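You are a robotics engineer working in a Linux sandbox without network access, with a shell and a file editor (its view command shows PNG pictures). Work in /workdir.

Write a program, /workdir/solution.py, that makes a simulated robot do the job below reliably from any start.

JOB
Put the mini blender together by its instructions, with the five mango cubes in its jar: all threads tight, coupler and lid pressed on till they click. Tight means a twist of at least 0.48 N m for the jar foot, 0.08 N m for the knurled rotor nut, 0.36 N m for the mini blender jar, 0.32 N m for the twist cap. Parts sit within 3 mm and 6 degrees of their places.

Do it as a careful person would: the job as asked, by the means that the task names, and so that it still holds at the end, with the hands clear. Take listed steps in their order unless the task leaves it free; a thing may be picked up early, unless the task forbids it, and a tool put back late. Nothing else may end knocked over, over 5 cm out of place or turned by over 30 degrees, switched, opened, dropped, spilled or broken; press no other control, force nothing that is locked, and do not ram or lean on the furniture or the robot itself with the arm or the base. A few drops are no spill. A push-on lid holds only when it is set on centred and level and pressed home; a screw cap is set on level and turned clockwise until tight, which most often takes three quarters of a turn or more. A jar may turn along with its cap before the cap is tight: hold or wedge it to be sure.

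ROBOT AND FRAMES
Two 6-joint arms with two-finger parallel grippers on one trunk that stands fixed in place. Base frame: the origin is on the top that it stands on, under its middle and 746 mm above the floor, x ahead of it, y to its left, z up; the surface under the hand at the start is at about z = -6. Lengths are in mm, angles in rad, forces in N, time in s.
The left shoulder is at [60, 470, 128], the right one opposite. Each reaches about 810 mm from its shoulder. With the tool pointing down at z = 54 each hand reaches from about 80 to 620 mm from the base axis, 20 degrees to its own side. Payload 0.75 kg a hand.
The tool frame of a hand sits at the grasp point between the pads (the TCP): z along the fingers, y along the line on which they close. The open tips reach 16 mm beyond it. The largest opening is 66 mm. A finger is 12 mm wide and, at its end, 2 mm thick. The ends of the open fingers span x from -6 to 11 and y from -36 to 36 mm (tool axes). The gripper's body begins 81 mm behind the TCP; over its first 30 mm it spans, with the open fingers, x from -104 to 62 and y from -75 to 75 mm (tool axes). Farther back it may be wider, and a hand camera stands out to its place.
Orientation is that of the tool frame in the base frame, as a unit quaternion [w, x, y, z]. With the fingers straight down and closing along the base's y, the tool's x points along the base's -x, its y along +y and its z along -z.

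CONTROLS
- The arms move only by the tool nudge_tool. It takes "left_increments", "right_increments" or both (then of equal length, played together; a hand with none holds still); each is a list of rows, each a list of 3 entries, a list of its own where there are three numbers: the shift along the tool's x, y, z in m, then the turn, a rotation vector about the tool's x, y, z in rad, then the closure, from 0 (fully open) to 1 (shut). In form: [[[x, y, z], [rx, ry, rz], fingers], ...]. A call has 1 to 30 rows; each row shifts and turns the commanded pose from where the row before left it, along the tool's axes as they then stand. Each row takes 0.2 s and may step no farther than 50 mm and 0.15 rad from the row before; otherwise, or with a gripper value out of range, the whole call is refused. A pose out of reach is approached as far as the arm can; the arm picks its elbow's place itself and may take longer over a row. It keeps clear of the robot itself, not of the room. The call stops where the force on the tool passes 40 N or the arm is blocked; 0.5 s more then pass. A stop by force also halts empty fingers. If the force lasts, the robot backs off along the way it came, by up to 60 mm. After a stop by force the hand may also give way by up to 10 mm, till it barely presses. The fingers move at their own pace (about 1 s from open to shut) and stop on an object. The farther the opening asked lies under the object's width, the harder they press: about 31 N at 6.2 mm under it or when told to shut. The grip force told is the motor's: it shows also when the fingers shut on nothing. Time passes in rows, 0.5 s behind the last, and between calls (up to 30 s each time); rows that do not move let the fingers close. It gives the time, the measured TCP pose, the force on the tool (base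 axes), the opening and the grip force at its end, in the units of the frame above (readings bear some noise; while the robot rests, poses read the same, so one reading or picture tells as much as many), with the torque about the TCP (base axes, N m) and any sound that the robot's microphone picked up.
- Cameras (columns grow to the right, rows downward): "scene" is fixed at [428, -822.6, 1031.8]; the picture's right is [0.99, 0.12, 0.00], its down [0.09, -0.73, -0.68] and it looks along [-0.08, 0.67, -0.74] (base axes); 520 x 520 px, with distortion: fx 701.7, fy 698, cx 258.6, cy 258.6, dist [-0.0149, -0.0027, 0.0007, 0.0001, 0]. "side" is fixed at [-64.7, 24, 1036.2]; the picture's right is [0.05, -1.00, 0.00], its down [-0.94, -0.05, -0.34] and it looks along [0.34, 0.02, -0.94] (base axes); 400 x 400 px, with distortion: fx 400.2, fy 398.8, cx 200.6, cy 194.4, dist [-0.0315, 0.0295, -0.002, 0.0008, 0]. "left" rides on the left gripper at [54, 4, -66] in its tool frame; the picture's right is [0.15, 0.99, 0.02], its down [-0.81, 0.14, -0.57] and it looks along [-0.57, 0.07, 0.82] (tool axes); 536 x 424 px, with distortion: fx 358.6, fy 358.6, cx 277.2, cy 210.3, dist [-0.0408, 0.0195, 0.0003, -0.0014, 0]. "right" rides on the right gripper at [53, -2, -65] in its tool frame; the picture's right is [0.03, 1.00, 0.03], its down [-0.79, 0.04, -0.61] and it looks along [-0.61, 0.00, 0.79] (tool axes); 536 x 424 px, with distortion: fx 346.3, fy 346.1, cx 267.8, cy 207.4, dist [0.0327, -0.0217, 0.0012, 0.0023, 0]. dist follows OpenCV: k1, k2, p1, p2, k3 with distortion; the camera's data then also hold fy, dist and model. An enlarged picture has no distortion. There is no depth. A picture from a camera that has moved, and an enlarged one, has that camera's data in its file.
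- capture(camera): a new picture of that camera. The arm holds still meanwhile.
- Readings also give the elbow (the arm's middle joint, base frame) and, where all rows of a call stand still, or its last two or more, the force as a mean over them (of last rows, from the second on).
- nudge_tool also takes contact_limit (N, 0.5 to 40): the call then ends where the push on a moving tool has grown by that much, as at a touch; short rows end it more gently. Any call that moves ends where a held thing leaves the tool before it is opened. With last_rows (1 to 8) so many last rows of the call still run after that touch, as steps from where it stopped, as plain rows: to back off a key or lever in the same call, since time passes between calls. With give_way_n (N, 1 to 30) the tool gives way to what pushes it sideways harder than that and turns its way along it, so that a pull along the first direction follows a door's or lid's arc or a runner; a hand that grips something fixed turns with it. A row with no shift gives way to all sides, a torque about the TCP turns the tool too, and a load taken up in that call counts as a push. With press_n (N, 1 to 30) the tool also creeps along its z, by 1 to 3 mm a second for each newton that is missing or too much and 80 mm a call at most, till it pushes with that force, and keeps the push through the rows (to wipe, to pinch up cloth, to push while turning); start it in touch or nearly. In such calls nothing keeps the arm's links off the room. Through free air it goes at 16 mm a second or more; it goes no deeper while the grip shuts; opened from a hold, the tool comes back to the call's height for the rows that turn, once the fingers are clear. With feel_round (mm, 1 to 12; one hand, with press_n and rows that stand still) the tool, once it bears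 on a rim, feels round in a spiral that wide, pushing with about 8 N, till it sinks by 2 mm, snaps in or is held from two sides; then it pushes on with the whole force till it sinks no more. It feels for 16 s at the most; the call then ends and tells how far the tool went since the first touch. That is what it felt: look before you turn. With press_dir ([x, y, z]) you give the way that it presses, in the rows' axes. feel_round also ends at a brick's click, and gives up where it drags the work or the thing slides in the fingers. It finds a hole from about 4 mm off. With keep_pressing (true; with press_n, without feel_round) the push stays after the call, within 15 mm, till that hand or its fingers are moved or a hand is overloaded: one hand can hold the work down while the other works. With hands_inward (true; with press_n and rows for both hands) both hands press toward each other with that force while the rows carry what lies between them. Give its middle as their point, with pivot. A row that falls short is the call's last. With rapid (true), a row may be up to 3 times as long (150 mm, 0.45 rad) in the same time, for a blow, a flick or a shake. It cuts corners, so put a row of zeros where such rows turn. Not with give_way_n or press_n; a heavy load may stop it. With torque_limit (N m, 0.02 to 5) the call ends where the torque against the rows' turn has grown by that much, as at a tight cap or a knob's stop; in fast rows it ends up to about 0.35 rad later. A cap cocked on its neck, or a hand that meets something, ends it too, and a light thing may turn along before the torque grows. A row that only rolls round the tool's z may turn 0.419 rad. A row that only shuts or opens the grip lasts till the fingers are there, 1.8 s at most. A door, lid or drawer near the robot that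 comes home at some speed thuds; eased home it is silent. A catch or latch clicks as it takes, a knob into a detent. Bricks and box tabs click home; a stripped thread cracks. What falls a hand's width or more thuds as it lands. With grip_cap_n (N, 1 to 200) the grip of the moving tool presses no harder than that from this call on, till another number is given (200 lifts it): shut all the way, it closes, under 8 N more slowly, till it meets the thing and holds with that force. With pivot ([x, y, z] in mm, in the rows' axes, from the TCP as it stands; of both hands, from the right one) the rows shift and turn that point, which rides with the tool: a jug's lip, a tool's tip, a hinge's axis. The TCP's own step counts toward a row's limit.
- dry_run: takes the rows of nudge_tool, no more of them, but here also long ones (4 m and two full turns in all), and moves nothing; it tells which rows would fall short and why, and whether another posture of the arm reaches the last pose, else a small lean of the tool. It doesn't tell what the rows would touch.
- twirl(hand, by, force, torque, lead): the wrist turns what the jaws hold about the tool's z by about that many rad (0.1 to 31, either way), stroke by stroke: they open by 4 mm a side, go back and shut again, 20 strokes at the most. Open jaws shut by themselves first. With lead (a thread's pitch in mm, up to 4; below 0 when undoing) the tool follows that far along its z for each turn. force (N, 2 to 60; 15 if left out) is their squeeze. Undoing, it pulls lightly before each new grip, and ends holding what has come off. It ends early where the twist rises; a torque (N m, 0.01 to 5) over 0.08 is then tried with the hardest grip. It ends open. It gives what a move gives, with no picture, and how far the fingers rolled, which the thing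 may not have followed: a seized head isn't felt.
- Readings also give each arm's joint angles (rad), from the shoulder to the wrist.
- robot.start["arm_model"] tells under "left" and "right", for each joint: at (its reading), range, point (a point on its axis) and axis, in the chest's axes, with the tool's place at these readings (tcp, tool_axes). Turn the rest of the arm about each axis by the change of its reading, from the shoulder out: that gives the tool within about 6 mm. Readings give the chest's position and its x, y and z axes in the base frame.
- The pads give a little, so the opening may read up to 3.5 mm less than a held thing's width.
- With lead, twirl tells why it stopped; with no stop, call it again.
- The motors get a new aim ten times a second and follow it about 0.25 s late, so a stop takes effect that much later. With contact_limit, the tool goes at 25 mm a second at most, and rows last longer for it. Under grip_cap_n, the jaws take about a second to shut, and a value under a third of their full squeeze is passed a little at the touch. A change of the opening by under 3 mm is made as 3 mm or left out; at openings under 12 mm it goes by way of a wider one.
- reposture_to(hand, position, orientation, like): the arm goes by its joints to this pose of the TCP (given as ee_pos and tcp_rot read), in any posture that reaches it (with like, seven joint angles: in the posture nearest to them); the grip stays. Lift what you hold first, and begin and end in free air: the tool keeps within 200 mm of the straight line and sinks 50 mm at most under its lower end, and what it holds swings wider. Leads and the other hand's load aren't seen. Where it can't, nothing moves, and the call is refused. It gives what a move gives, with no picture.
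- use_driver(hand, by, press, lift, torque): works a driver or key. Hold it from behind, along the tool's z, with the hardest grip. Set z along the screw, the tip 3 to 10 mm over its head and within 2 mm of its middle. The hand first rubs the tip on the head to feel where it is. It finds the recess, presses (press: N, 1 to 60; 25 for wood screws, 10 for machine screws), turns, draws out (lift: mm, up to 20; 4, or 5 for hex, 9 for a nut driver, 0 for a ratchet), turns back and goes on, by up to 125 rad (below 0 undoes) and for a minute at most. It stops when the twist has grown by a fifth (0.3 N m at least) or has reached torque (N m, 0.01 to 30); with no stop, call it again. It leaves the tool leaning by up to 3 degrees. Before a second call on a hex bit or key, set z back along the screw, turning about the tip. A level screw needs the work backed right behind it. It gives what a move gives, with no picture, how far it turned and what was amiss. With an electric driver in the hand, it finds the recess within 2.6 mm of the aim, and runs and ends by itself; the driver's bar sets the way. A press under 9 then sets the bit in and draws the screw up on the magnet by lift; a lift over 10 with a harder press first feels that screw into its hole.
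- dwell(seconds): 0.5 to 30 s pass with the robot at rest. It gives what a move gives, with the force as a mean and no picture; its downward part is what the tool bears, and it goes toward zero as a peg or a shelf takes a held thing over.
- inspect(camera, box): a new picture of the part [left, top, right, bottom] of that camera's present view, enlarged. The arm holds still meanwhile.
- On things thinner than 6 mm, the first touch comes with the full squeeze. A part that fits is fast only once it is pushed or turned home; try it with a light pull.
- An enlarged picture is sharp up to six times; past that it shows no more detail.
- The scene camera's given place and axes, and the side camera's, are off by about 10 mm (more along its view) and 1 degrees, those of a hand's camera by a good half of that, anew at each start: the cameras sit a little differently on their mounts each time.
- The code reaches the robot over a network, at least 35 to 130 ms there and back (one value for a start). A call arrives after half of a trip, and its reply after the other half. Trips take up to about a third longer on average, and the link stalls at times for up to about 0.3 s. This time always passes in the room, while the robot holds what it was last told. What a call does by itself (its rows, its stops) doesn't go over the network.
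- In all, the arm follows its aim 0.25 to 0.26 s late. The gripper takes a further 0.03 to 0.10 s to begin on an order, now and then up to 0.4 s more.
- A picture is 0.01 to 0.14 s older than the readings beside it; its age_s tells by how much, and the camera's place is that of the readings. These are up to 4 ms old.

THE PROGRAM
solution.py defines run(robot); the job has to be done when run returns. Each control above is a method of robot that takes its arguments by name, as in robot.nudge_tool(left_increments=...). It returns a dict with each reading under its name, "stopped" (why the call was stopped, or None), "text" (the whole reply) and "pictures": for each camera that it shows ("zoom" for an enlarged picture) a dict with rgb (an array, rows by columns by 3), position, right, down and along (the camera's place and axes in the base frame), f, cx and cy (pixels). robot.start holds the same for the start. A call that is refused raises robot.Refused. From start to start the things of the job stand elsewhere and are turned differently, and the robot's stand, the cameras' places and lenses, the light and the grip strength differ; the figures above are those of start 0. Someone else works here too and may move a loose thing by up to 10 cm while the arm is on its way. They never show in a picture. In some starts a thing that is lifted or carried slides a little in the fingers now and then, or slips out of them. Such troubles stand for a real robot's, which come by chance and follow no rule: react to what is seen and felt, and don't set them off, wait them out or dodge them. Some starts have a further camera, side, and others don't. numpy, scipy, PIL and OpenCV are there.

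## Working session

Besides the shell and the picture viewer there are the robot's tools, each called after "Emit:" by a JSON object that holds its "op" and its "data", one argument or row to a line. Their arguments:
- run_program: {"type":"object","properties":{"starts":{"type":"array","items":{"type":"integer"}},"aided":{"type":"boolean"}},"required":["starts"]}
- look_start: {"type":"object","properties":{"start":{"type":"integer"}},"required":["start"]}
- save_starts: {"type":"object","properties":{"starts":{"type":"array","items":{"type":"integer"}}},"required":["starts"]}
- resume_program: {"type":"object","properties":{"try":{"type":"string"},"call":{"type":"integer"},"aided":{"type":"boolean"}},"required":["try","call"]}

Start 0 reads:
time_s: 0.0
left_ee_pos: [266.8, 110.4, 292.4]
left_tcp_rot: [-0.004, 0.002, 1.0, 0.007]
left_wrist_force: [-0.1, 0.9, -0.5]
left_torque: [-0.05, 0.0, -0.01]
left_opening: 66.0
left_grip_force: 0.2
left_joint angles: [1.049, 0.248, 0.0, 1.026, 0.0, 1.885, 1.044]
left_elbow: [125.0, 355.9, 403.9]
right_ee_pos: [306.1, -175.0, 273.5]
right_tcp_rot: [-0.006, -0.003, 1.0, -0.007]
right_wrist_force: [-0.5, 0.4, 0.5]
right_torque: [0.02, -0.01, -0.02]
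right_opening: 66.0
right_grip_force: 0.1
right_joint angles: [0.874, 0.112, 0.0, 1.279, 0.002, 1.77, 0.869]
right_elbow: [119.0, -399.0, 420.0]
chest position: [-0.1, 0.1, 128.0]
chest axes: [[1.0, 0.0, 0.0], [0.0, 1.0, 0.0], [0.0, 0.0, 1.0]]
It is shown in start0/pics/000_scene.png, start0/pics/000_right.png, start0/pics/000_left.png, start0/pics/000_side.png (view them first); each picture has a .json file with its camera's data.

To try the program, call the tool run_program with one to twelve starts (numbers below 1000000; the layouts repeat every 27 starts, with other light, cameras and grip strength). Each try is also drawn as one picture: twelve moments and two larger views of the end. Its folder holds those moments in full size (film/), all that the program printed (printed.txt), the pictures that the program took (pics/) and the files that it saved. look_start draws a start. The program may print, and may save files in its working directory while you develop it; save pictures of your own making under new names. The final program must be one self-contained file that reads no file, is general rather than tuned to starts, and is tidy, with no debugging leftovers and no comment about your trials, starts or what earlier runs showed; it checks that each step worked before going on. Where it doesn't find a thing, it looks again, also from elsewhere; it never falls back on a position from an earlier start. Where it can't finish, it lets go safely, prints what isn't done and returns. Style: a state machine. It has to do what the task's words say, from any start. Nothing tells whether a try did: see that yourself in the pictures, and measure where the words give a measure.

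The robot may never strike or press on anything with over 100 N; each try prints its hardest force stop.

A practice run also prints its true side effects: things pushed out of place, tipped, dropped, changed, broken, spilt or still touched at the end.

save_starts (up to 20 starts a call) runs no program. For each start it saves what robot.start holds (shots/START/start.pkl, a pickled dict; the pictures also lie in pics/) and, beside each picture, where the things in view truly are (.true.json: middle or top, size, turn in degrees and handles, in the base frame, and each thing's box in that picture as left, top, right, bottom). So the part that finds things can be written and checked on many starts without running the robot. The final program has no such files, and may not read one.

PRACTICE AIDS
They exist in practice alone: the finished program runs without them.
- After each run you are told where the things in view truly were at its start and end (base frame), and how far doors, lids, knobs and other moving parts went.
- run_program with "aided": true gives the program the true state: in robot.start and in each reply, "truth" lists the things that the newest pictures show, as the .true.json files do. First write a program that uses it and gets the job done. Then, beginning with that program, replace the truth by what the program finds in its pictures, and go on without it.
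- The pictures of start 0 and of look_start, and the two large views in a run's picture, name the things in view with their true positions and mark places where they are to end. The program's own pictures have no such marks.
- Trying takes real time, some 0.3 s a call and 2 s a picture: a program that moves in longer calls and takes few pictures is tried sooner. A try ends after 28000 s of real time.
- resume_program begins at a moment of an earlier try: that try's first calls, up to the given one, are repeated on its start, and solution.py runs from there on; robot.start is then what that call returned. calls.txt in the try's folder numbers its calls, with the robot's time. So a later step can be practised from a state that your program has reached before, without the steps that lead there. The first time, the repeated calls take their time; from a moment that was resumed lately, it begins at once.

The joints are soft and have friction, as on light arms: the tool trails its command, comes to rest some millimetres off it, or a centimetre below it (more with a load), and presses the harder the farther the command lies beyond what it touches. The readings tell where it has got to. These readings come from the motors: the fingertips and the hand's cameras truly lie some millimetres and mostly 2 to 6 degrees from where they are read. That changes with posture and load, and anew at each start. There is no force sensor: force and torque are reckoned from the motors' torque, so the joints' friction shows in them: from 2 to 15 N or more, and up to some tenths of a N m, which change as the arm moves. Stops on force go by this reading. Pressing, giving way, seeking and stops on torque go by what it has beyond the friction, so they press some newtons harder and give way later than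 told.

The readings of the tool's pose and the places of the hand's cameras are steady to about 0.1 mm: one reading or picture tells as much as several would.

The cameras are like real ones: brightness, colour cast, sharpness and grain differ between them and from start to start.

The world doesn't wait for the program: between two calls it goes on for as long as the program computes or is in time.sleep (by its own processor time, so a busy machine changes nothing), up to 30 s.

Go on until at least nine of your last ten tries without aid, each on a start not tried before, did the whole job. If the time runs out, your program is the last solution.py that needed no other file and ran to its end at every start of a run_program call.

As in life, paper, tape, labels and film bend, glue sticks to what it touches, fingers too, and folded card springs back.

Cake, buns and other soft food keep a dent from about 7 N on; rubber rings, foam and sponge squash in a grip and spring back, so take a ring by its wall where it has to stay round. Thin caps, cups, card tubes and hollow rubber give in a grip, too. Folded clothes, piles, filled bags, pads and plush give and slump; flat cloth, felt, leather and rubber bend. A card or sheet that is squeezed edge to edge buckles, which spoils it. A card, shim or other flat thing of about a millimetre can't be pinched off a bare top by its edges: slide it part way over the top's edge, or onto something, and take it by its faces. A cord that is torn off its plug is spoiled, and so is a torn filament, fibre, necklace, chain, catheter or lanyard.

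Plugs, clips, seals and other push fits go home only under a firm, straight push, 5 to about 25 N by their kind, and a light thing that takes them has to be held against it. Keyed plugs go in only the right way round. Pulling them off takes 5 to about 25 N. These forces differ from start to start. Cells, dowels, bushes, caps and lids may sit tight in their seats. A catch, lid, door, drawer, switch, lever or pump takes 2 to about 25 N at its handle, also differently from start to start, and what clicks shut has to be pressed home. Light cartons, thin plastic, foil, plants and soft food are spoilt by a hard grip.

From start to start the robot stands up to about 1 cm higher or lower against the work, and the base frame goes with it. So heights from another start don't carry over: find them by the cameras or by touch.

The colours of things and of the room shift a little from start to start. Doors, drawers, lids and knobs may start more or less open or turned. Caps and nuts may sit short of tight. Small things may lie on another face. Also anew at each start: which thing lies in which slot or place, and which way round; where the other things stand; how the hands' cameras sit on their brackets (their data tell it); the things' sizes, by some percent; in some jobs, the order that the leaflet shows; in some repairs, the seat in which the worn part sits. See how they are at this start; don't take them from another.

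```bash
cd /workdir; ls -laR . | head -60; cat start0/pics/*.json; nproc; free -g; python3 --version
```

```text
.:
total 16
drwxr-xr-x  4 agent agent 4096 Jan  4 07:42 .
drwxr-xr-x 22 root  root  4096 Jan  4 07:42 ..
drwxr-xr-x  2 agent agent 4096 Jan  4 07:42 pics
drwxr-xr-x  3 agent agent 4096 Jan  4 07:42 start0

./pics:
total 8
drwxr-xr-x 2 agent agent 4096 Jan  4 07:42 .
drwxr-xr-x 4 agent agent 4096 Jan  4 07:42 ..

./start0:
total 12
drwxr-xr-x 3 agent agent 4096 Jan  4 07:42 .
drwxr-xr-x 4 agent agent 4096 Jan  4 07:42 ..
drwxr-xr-x 2 agent agent 4096 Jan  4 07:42 pics

./start0/pics:
total 1212
drwxr-xr-x 2 agent agent   4096 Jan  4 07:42 .
drwxr-xr-x 3 agent agent   4096 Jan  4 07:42 ..
-rw-r--r-- 1 agent agent    273 Jan  1  1970 000_left.json
-rw-r--r-- 1 agent agent 357469 Jan  1  1970 000_left.png
-rw-r--r-- 1 agent agent    276 Jan  1  1970 000_right.json
-rw-r--r-- 1 agent agent 271300 Jan  1  1970 000_right.png
-rw-r--r-- 1 agent agent    275 Jan  1  1970 000_scene.json
-rw-r--r-- 1 agent agent 358437 Jan  1  1970 000_scene.png
-rw-r--r-- 1 agent agent    272 Jan  1  1970 000_side.json
-rw-r--r-- 1 agent agent 220085 Jan  1  1970 000_side.png
{"position": [214.0, 114.1, 359.1], "right": [-0.1503, 0.9886, -0.0054], "down": [0.814, 0.1269, 0.5669], "along": [0.5612, 0.0808, -0.8238], "f": 358.6, "cx": 277.2, "cy": 210.3, "fy": 358.6, "dist": [-0.0408, 0.0195, 0.0003, -0.0014, 0], "model": "radial", "age_s": 0.09}{"position": [254.5, -177.5, 338.2], "right": [-0.0382, 0.9984, -0.0417], "down": [0.8014, 0.0554, 0.5955], "along": [0.5969, -0.0107, -0.8022], "f": 346.3, "cx": 267.8, "cy": 207.4, "fy": 346.1, "dist": [0.0327, -0.0217, 0.0012, 0.0023, 0], "model": "radial", "age_s": 0.095}{"position": [428.0, -822.6, 1031.8], "right": [0.9926, 0.1217, 0.0], "down":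 [0.0896, -0.7311, -0.6763], "along": [-0.0823, 0.6713, -0.7366], "f": 701.7, "cx": 258.6, "cy": 258.6, "fy": 698.0, "dist": [-0.0149, -0.0027, 0.0007, 0.0001, 0], "model": "radial", "age_s": 0.093}{"position": [-64.7, 24.0, 1036.2], "right": [0.0505, -0.9987, 0.0], "down": [-0.9376, -0.0474, -0.3445], "along": [0.344, 0.0174, -0.9388], "f": 400.2, "cx": 200.6, "cy": 194.4, "fy": 398.8, "dist": [-0.0315, 0.0295, -0.002, 0.0008, 0], "model": "radial", "age_s": 0.073}2
               total        used        free      shared  buff/cache   available
Mem:               3           0           3           0           0           3
Swap:              0           0           0
Python 3.13.15
```

View /workdir/start0/pics/000_scene.png

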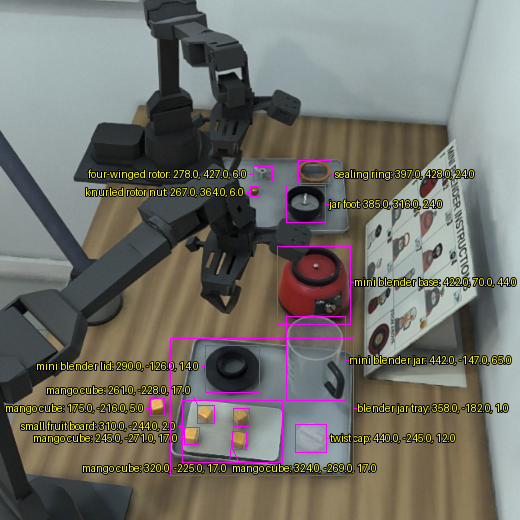

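View /workdir/start0/pics/000_right.png

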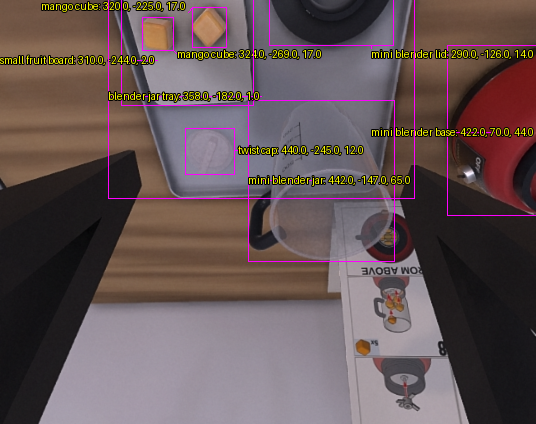

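View /workdir/start0/pics/000_left.png

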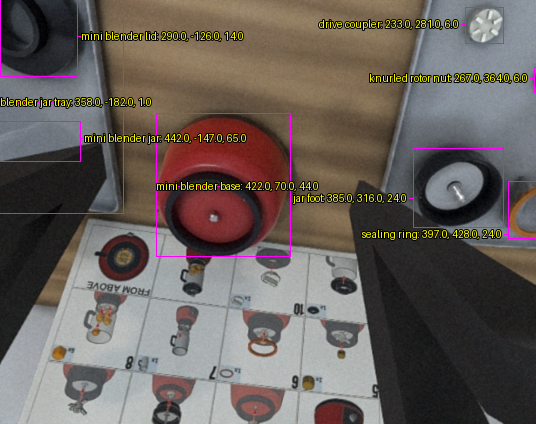

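View /workdir/start0/pics/000_side.png

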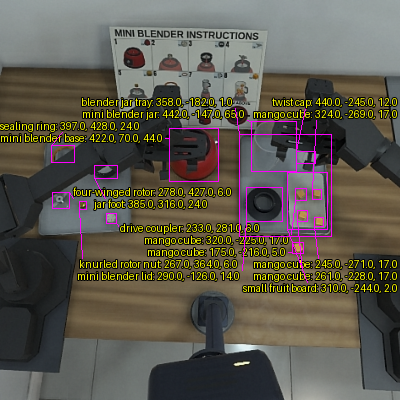

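Emit:
{"op": "save_starts", "data": {
  "starts": [0,1,2,3,4,5,6,7,8,9,10,11,12,13,14,15,16,17,18,19]
}}

```text
shots/0: start.pkl, pics/000_scene.true.json, pics/000_right.true.json, pics/000_left.true.json, pics/000_side.true.json
shots/1: start.pkl, pics/000_scene.true.json, pics/000_right.true.json, pics/000_left.true.json, pics/000_side.true.json
shots/2: start.pkl, pics/000_scene.true.json, pics/000_right.true.json, pics/000_left.true.json, pics/000_side.true.json
shots/3: start.pkl, pics/000_scene.true.json, pics/000_right.true.json, pics/000_left.true.json, pics/000_side.true.json
shots/4: start.pkl, pics/000_scene.true.json, pics/000_right.true.json, pics/000_left.true.json, pics/000_side.true.json
shots/5: start.pkl, pics/000_scene.true.json, pics/000_right.true.json, pics/000_left.true.json, pics/000_side.true.json
shots/6: start.pkl, pics/000_scene.true.json, pics/000_right.true.json, pics/000_left.true.json, pics/000_side.true.json
shots/7: start.pkl, pics/000_scene.true.json, pics/000_right.true.json, pics/000_left.true.json, pics/000_side.true.json
shots/8: start.pkl, pics/000_scene.true.json, pics/000_right.true.json, pics/000_left.true.json, pics/000_side.true.json
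shots/9: start.pkl, pics/000_scene.true.json, pics/000_right.true.json, pics/000_left.true.json, pics/000_side.true.json
shots/10: start.pkl, pics/000_scene.true.json, pics/000_right.true.json, pics/000_left.true.json, pics/000_side.true.json
shots/11: start.pkl, pics/000_scene.true.json, pics/000_right.true.json, pics/000_left.true.json, pics/000_side.true.json
shots/12: start.pkl, pics/000_scene.true.json, pics/000_right.true.json, pics/000_left.true.json, pics/000_side.true.json
shots/13: start.pkl, pics/000_scene.true.json, pics/000_right.true.json, pics/000_left.true.json, pics/000_side.true.json
shots/14: start.pkl, pics/000_scene.true.json, pics/000_right.true.json, pics/000_left.true.json, pics/000_side.true.json
shots/15: start.pkl, pics/000_scene.true.json, pics/000_right.true.json, pics/000_left.true.json, pics/000_side.true.json
shots/16: start.pkl, pics/000_scene.true.json, pics/000_right.true.json, pics/000_left.true.json, pics/000_side.true.json
shots/17: start.pkl, pics/000_scene.true.json, pics/000_right.true.json, pics/000_left.true.json, pics/000_side.true.json
shots/18: start.pkl, pics/000_scene.true.json, pics/000_right.true.json, pics/000_left.true.json, pics/000_side.true.json
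shots/19: start.pkl, pics/000_scene.true.json, pics/000_right.true.json, pics/000_left.true.json, pics/000_side.true.json
```

```bash
cd /workdir; ls -R shots | head -40; cat shots/0/pics/*scene*.true.json; pip list 2>/dev/null
```

```text
shots:
0
1
10
11
12
13
14
15
16
17
18
19
2
3
4
5
6
7
8
9

shots/0:
pics
start.pkl

shots/0/pics:
000_left.json
000_left.png
000_left.true.json
000_right.json
000_right.png
000_right.true.json
000_scene.json
000_scene.png
000_scene.true.json
000_side.json
000_side.png
000_side.true.json

{"time_s": 0.0, "things": [{"name": "mini blender base", "centre": [422.0, 70.0, 44.0], "size": [139.0, 139.0, 100.0], "yaw": 29.0, "tilt": 0, "foot_top_z": [-6.0, 94.0], "box": [277, 246, 350, 324]}, {"name": "four-winged rotor", "centre": [278.0, 427.0, 6.0], "size": [52.0, 54.0, 16.0], "yaw": -37.0, "tilt": 0, "foot_top_z": [-2.0, 14.0], "box": [253, 166, 272, 181]}, {"name": "sealing ring", "centre": [397.0, 428.0, 24.0], "size": [75.0, 75.0, 4.0], "yaw": 96.0, "tilt": 0, "foot_top_z": [22.0, 26.0], "box": [298, 160, 331, 183]}, {"name": "mango cube", "centre": [245.0, -271.0, 17.0], "size": [22.0, 21.0, 21.0], "yaw": 174.0, "tilt": 0, "foot_top_z": [6.0, 27.0], "box": [184, 427, 199, 444]}, {"name": "mango cube", "centre": [261.0, -228.0, 17.0], "size": [22.0, 21.0, 21.0], "yaw": -22.0, "tilt": 0, "foot_top_z": [6.0, 27.0], "box": [197, 405, 214, 423]}, {"name": "mango cube", "centre": [324.0, -269.0, 17.0], "size": [22.0, 21.0, 21.0], "yaw": -99.0, "tilt": 0, "foot_top_z": [6.0, 27.0], "box": [232, 431, 246, 449]}, {"name": "mango cube", "centre": [320.0, -225.0, 17.0], "size": [22.0, 21.0, 21.0], "yaw": 128.0, "tilt": 0, "foot_top_z": [6.0, 27.0], "box": [233, 408, 249, 426]}, {"name": "mango cube", "centre": [175.0, -216.0, 5.0], "size": [22.0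, 21.0, 21.0], "yaw": -157.0, "tilt": 0, "foot_top_z": [-6.0, 15.0], "box": [150, 398, 164, 415]}, {"name": "drive coupler", "centre": [233.0, 281.0, 6.0], "size": [26.0, 26.0, 16.0], "yaw": 69.0, "tilt": 0, "foot_top_z": [-2.0, 14.0]}, {"name": "jar foot", "centre": [385.0, 316.0, 24.0], "size": [85.0, 85.0, 52.0], "yaw": 12.0, "tilt": 0, "foot_top_z": [-2.0, 50.0], "handles": [[424.0, 324.0, 33.0]], "box": [286, 185, 325, 222]}, {"name": "knurled rotor nut", "centre": [267.0, 364.0, 6.0], "size": [20.0, 20.0, 17.0], "yaw": -156.0, "tilt": 0, "foot_top_z": [-2.0, 14.0], "box": [250, 186, 259, 196]}, {"name": "mini blender jar", "centre": [442.0, -147.0, 65.0], "size": [131.0, 92.0, 134.0], "yaw": -53.0, "tilt": 0, "foot_top_z": [-2.0, 133.0], "handles": [[478.0, -194.0, 86.0]], "box": [286, 316, 345, 400]}, {"name": "mini blender lid", "centre": [290.0, -126.0, 14.0], "size": [98.0, 98.0, 32.0], "yaw": -42.0, "tilt": 0, "foot_top_z": [-2.0, 30.0], "handles": [[290.0, -126.0, 23.0]], "box": [205, 345, 259, 392]}, {"name": "twist cap", "centre": [440.0, -245.0, 12.0], "size": [52.0, 52.0, 28.0], "yaw": -26.0, "tilt": 0, "foot_top_z": [-2.0, 26.0], "handles": [[440.0, -245.0, 20.0]], "box": [295, 424, 326, 452]}, {"name": "small fruit board", "centre": [310.0, -244.0, 2.0], "size": [99.0, 159.0, 8.0], "yaw": 91.0, "tilt": 0, "foot_top_z": [-2.0, 6.0], "box": [182, 400, 282, 462]}, {"name": "blender jar tray", "centre": [358.0, -182.0, 1.0], "size": [241.0, 292.0, 14.0], "yaw": -89.0, "tilt": 0, "foot_top_z": [-6.0, 8.0], "box": [170, 338, 353, 475]}]}
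```

Emit:
{"op": "save_starts", "data": {
  "starts": [20,21,22,23,24,25,26,27,28,29,30,31,32,33,34,35,36,37,38,39]
}}

```text
shots/20: start.pkl, pics/000_scene.true.json, pics/000_right.true.json, pics/000_left.true.json, pics/000_side.true.json
shots/21: start.pkl, pics/000_scene.true.json, pics/000_right.true.json, pics/000_left.true.json, pics/000_side.true.json
shots/22: start.pkl, pics/000_scene.true.json, pics/000_right.true.json, pics/000_left.true.json, pics/000_side.true.json
shots/23: start.pkl, pics/000_scene.true.json, pics/000_right.true.json, pics/000_left.true.json, pics/000_side.true.json
shots/24: start.pkl, pics/000_scene.true.json, pics/000_right.true.json, pics/000_left.true.json, pics/000_side.true.json
shots/25: start.pkl, pics/000_scene.true.json, pics/000_right.true.json, pics/000_left.true.json, pics/000_side.true.json
shots/26: start.pkl, pics/000_scene.true.json, pics/000_right.true.json, pics/000_left.true.json, pics/000_side.true.json
shots/27: start.pkl, pics/000_scene.true.json, pics/000_right.true.json, pics/000_left.true.json, pics/000_side.true.json
shots/28: start.pkl, pics/000_scene.true.json, pics/000_right.true.json, pics/000_left.true.json, pics/000_side.true.json
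shots/29: start.pkl, pics/000_scene.true.json, pics/000_right.true.json, pics/000_left.true.json, pics/000_side.true.json
shots/30: start.pkl, pics/000_scene.true.json, pics/000_right.true.json, pics/000_left.true.json, pics/000_side.true.json
shots/31: start.pkl, pics/000_scene.true.json, pics/000_right.true.json, pics/000_left.true.json, pics/000_side.true.json
shots/32: start.pkl, pics/000_scene.true.json, pics/000_right.true.json, pics/000_left.true.json, pics/000_side.true.json
shots/33: start.pkl, pics/000_scene.true.json, pics/000_right.true.json, pics/000_left.true.json, pics/000_side.true.json
shots/34: start.pkl, pics/000_scene.true.json, pics/000_right.true.json, pics/000_left.true.json, pics/000_side.true.json
shots/35: start.pkl, pics/000_scene.true.json, pics/000_right.true.json, pics/000_left.true.json, pics/000_side.true.json
shots/36: start.pkl, pics/000_scene.true.json, pics/000_right.true.json, pics/000_left.true.json, pics/000_side.true.json
shots/37: start.pkl, pics/000_scene.true.json, pics/000_right.true.json, pics/000_left.true.json, pics/000_side.true.json
shots/38: start.pkl, pics/000_scene.true.json, pics/000_right.true.json, pics/000_left.true.json, pics/000_side.true.json
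shots/39: start.pkl, pics/000_scene.true.json, pics/000_right.true.json, pics/000_left.true.json, pics/000_side.true.json
```

```bash
cd /workdir; cat > /tmp/a.py <<'E'
import pickle, numpy as np, cv2, scipy, PIL
print(np.__version__, cv2.__version__, scipy.__version__, PIL.__version__)
s=pickle.load(open('shots/0/start.pkl','rb'))
for k,v in s.items():
    if k=='pictures':
        for c,p in v.items():
            print(c,{a:(b.shape if a=='rgb' else b) for a,b in p.items()})
    else: print(k, repr(v))
from PIL import Image
for part in range(2):
    W=Image.new('RGB',(520*4,520*3))
    for i in range(12):
        W.paste(Image.open(f'shots/{i+12*part}/pics/000_scene.png'),(520*(i%4),520*(i//4)))
    W.save(f'/tmp/m{part}.png')
E
python3 /tmp/a.py; python3 -c "import torch" ; python3 -c "import sklearn"; python3 -c "import numba"; python3 -c "import matplotlib";  which gcc g++ cc clang
```

```text
2.3.5 4.12.0 1.16.1 12.3.0
stopped None
text 'time_s: 0.0\nleft_ee_pos: [266.8, 110.4, 292.4]\nleft_tcp_rot: [-0.004, 0.002, 1.0, 0.007]\nleft_wrist_force: [-0.1, 0.9, -0.5]\nleft_torque: [-0.05, 0.0, -0.01]\nleft_opening: 66.0\nleft_grip_force: 0.2\nleft_joint angles: [1.049, 0.248, 0.0, 1.026, 0.0, 1.885, 1.044]\nleft_elbow: [125.0, 355.9, 403.9]\nright_ee_pos: [306.1, -175.0, 273.5]\nright_tcp_rot: [-0.006, -0.003, 1.0, -0.007]\nright_wrist_force: [-0.5, 0.4, 0.5]\nright_torque: [0.02, -0.01, -0.02]\nright_opening: 66.0\nright_grip_force: 0.1\nright_joint angles: [0.874, 0.112, 0.0, 1.279, 0.002, 1.77, 0.869]\nright_elbow: [119.0, -399.0, 420.0]\nchest position: [-0.1, 0.1, 128.0]\nchest axes: [[1.0, 0.0, 0.0], [0.0, 1.0, 0.0], [0.0, 0.0, 1.0]]'
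time_s 0.0
left_ee_pos [266.8, 110.4, 292.4]
left_tcp_rot [-0.004, 0.002, 1.0, 0.007]
left_wrist_force [-0.1, 0.9, -0.5]
left_torque [-0.05, 0.0, -0.01]
left_opening 66.0
left_grip_force 0.2
left_joint angles [1.049, 0.248, 0.0, 1.026, 0.0, 1.885, 1.044]
left_elbow [125.0, 355.9, 403.9]
right_ee_pos [306.1, -175.0, 273.5]
right_tcp_rot [-0.006, -0.003, 1.0, -0.007]
right_wrist_force [-0.5, 0.4, 0.5]
right_torque [0.02, -0.01, -0.02]
right_opening 66.0
right_grip_force 0.1
right_joint angles [0.874, 0.112, 0.0, 1.279, 0.002, 1.77, 0.869]
right_elbow [119.0, -399.0, 420.0]
chest position [-0.1, 0.1, 128.0]
chest axes [[1.0, 0.0, 0.0], [0.0, 1.0, 0.0], [0.0, 0.0, 1.0]]
scene {'position': array([ 428. , -822.6, 1031.8]), 'right': array([0.9926, 0.1217, 0.    ]), 'down': array([ 0.0896, -0.7311, -0.6763]), 'along': array([-0.0823,  0.6713, -0.7366]), 'f': 701.7, 'cx': 258.6, 'cy': 258.6, 'fy': 698.0, 'dist': array([-0.0149, -0.0027,  0.0007,  0.0001,  0.    ]), 'model': 'radial', 'age_s': 0.093, 'rgb': (520, 520, 3)}
right {'position': array([ 254.5, -177.5,  338.2]), 'right': array([-0.0382,  0.9984, -0.0417]), 'down': array([0.8014, 0.0554, 0.5955]), 'along': array([ 0.5969, -0.0107, -0.8022]), 'f': 346.3, 'cx': 267.8, 'cy': 207.4, 'fy': 346.1, 'dist': array([ 0.0327, -0.0217,  0.0012,  0.0023,  0.    ]), 'model': 'radial', 'age_s': 0.095, 'rgb': (424, 536, 3)}
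left {'position': array([214. , 114.1, 359.1]), 'right': array([-0.1503,  0.9886, -0.0054]), 'down': array([0.814 , 0.1269, 0.5669]), 'along': array([ 0.5612,  0.0808, -0.8238]), 'f': 358.6, 'cx': 277.2, 'cy': 210.3, 'fy': 358.6, 'dist': array([-0.0408,  0.0195,  0.0003, -0.0014,  0.    ]), 'model': 'radial', 'age_s': 0.09, 'rgb': (424, 536, 3)}
side {'position': array([ -64.7,   24. , 1036.2]), 'right': array([ 0.0505, -0.9987,  0.    ]), 'down': array([-0.9376, -0.0474, -0.3445]), 'along': array([ 0.344 ,  0.0174, -0.9388]), 'f': 400.2, 'cx': 200.6, 'cy': 194.4, 'fy': 398.8, 'dist': array([-0.0315,  0.0295, -0.002 ,  0.0008,  0.    ]), 'model': 'radial', 'age_s': 0.073, 'rgb': (400, 400, 3)}
arm_model {'left': {'at': [1.04877, 0.24749, 0.0, 1.02625, 0.00052, 1.88513, 1.04406], 'range': [[-3.05433, 3.05433], [-1.81514, 1.22173], [0.0, 0.0], [0.03491, 3.10669], [-3.05433, 3.05433], [-1.8326, 2.19911], [-3.05433, 3.05433]], 'point': [[60.0, 470.0, -48.0], [60.0, 470.0, 0.0], [60.0, 470.0, 0.0], [125.4, 356.2, 276.3], [220.8, 190.5, 334.8], [268.5, 107.6, 364.1], [267.5, 109.1, 259.3]], 'axis': [[0.0, 0.0, -1.0], [0.8668, 0.4986, 0.0], [0.0, 0.0, 0.0], [0.8668, 0.4986, 0.0], [-0.4768, 0.8289, -0.2926], [0.8669, 0.4985, -0.0006], [0.0092, -0.0148, 0.9998]], 'slides': [False, False, False, False, False, False, False], 'tcp': [266.7, 110.5, 164.4], 'tool_axes': [[-1.0, 0.0041, 0.0084], [0.0042, 0.9999, 0.0148], [-0.0084, 0.0148, -0.9999]]}, 'right': {'at': [0.87511, 0.11188, 0.0, 1.27898, 0.00087, 1.76924, 0.8697], 'range': [[-3.05433, 3.05433], [-1.81514, 1.22173], [0.0, 0.0], [0.03491, 3.10669], [-3.05433, 3.05433], [-1.8326, 2.19911], [-3.05433, 3.05433]], 'point': [[60.0, -470.0, -48.0], [60.0, -470.0, 0.0], [60.0, -470.0, 0.0], [119.4, -398.9, 291.5], [245.5, -247.8, 327.3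], [308.6, -172.3, 345.2], [307.3, -173.7, 240.5]], 'axis': [[0.0, 0.0, 1.0], [-0.7676, 0.6409, 0.0], [0.0, 0.0, 0.0], [-0.7676, 0.6409, 0.0], [0.6306, 0.7552, 0.1789], [-0.7677, 0.6408, 0.0009], [-0.0125, -0.0137, -0.9998]], 'slides': [False, False, False, False, False, False, False], 'tcp': [306.1, -175.0, 145.5], 'tool_axes': [[-0.9999, -0.0046, 0.0118], [-0.0048, 0.9999, -0.0136], [-0.0117, -0.0137, -0.9998]]}}Traceback (most recent call last):
  File "<string>", line 1, in <module>
    import torch
ModuleNotFoundError: No module named 'torch'
Traceback (most recent call last):
  File "<string>", line 1, in <module>
    import sklearn
ModuleNotFoundError: No module named 'sklearn'
Traceback (most recent call last):
  File "<string>", line 1, in <module>
    import numba
ModuleNotFoundError: No module named 'numba'
Traceback (most recent call last):
  File "<string>", line 1, in <module>
    import matplotlib
ModuleNotFoundError: No module named 'matplotlib'
which: no gcc in (/usr/local/sbin:/usr/local/bin:/usr/sbin:/usr/bin:/sbin:/bin)
which: no g++ in (/usr/local/sbin:/usr/local/bin:/usr/sbin:/usr/bin:/sbin:/bin)
which: no cc in (/usr/local/sbin:/usr/local/bin:/usr/sbin:/usr/bin:/sbin:/bin)
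which: no clang in (/usr/local/sbin:/usr/local/bin:/usr/sbin:/usr/bin:/sbin:/bin)
```

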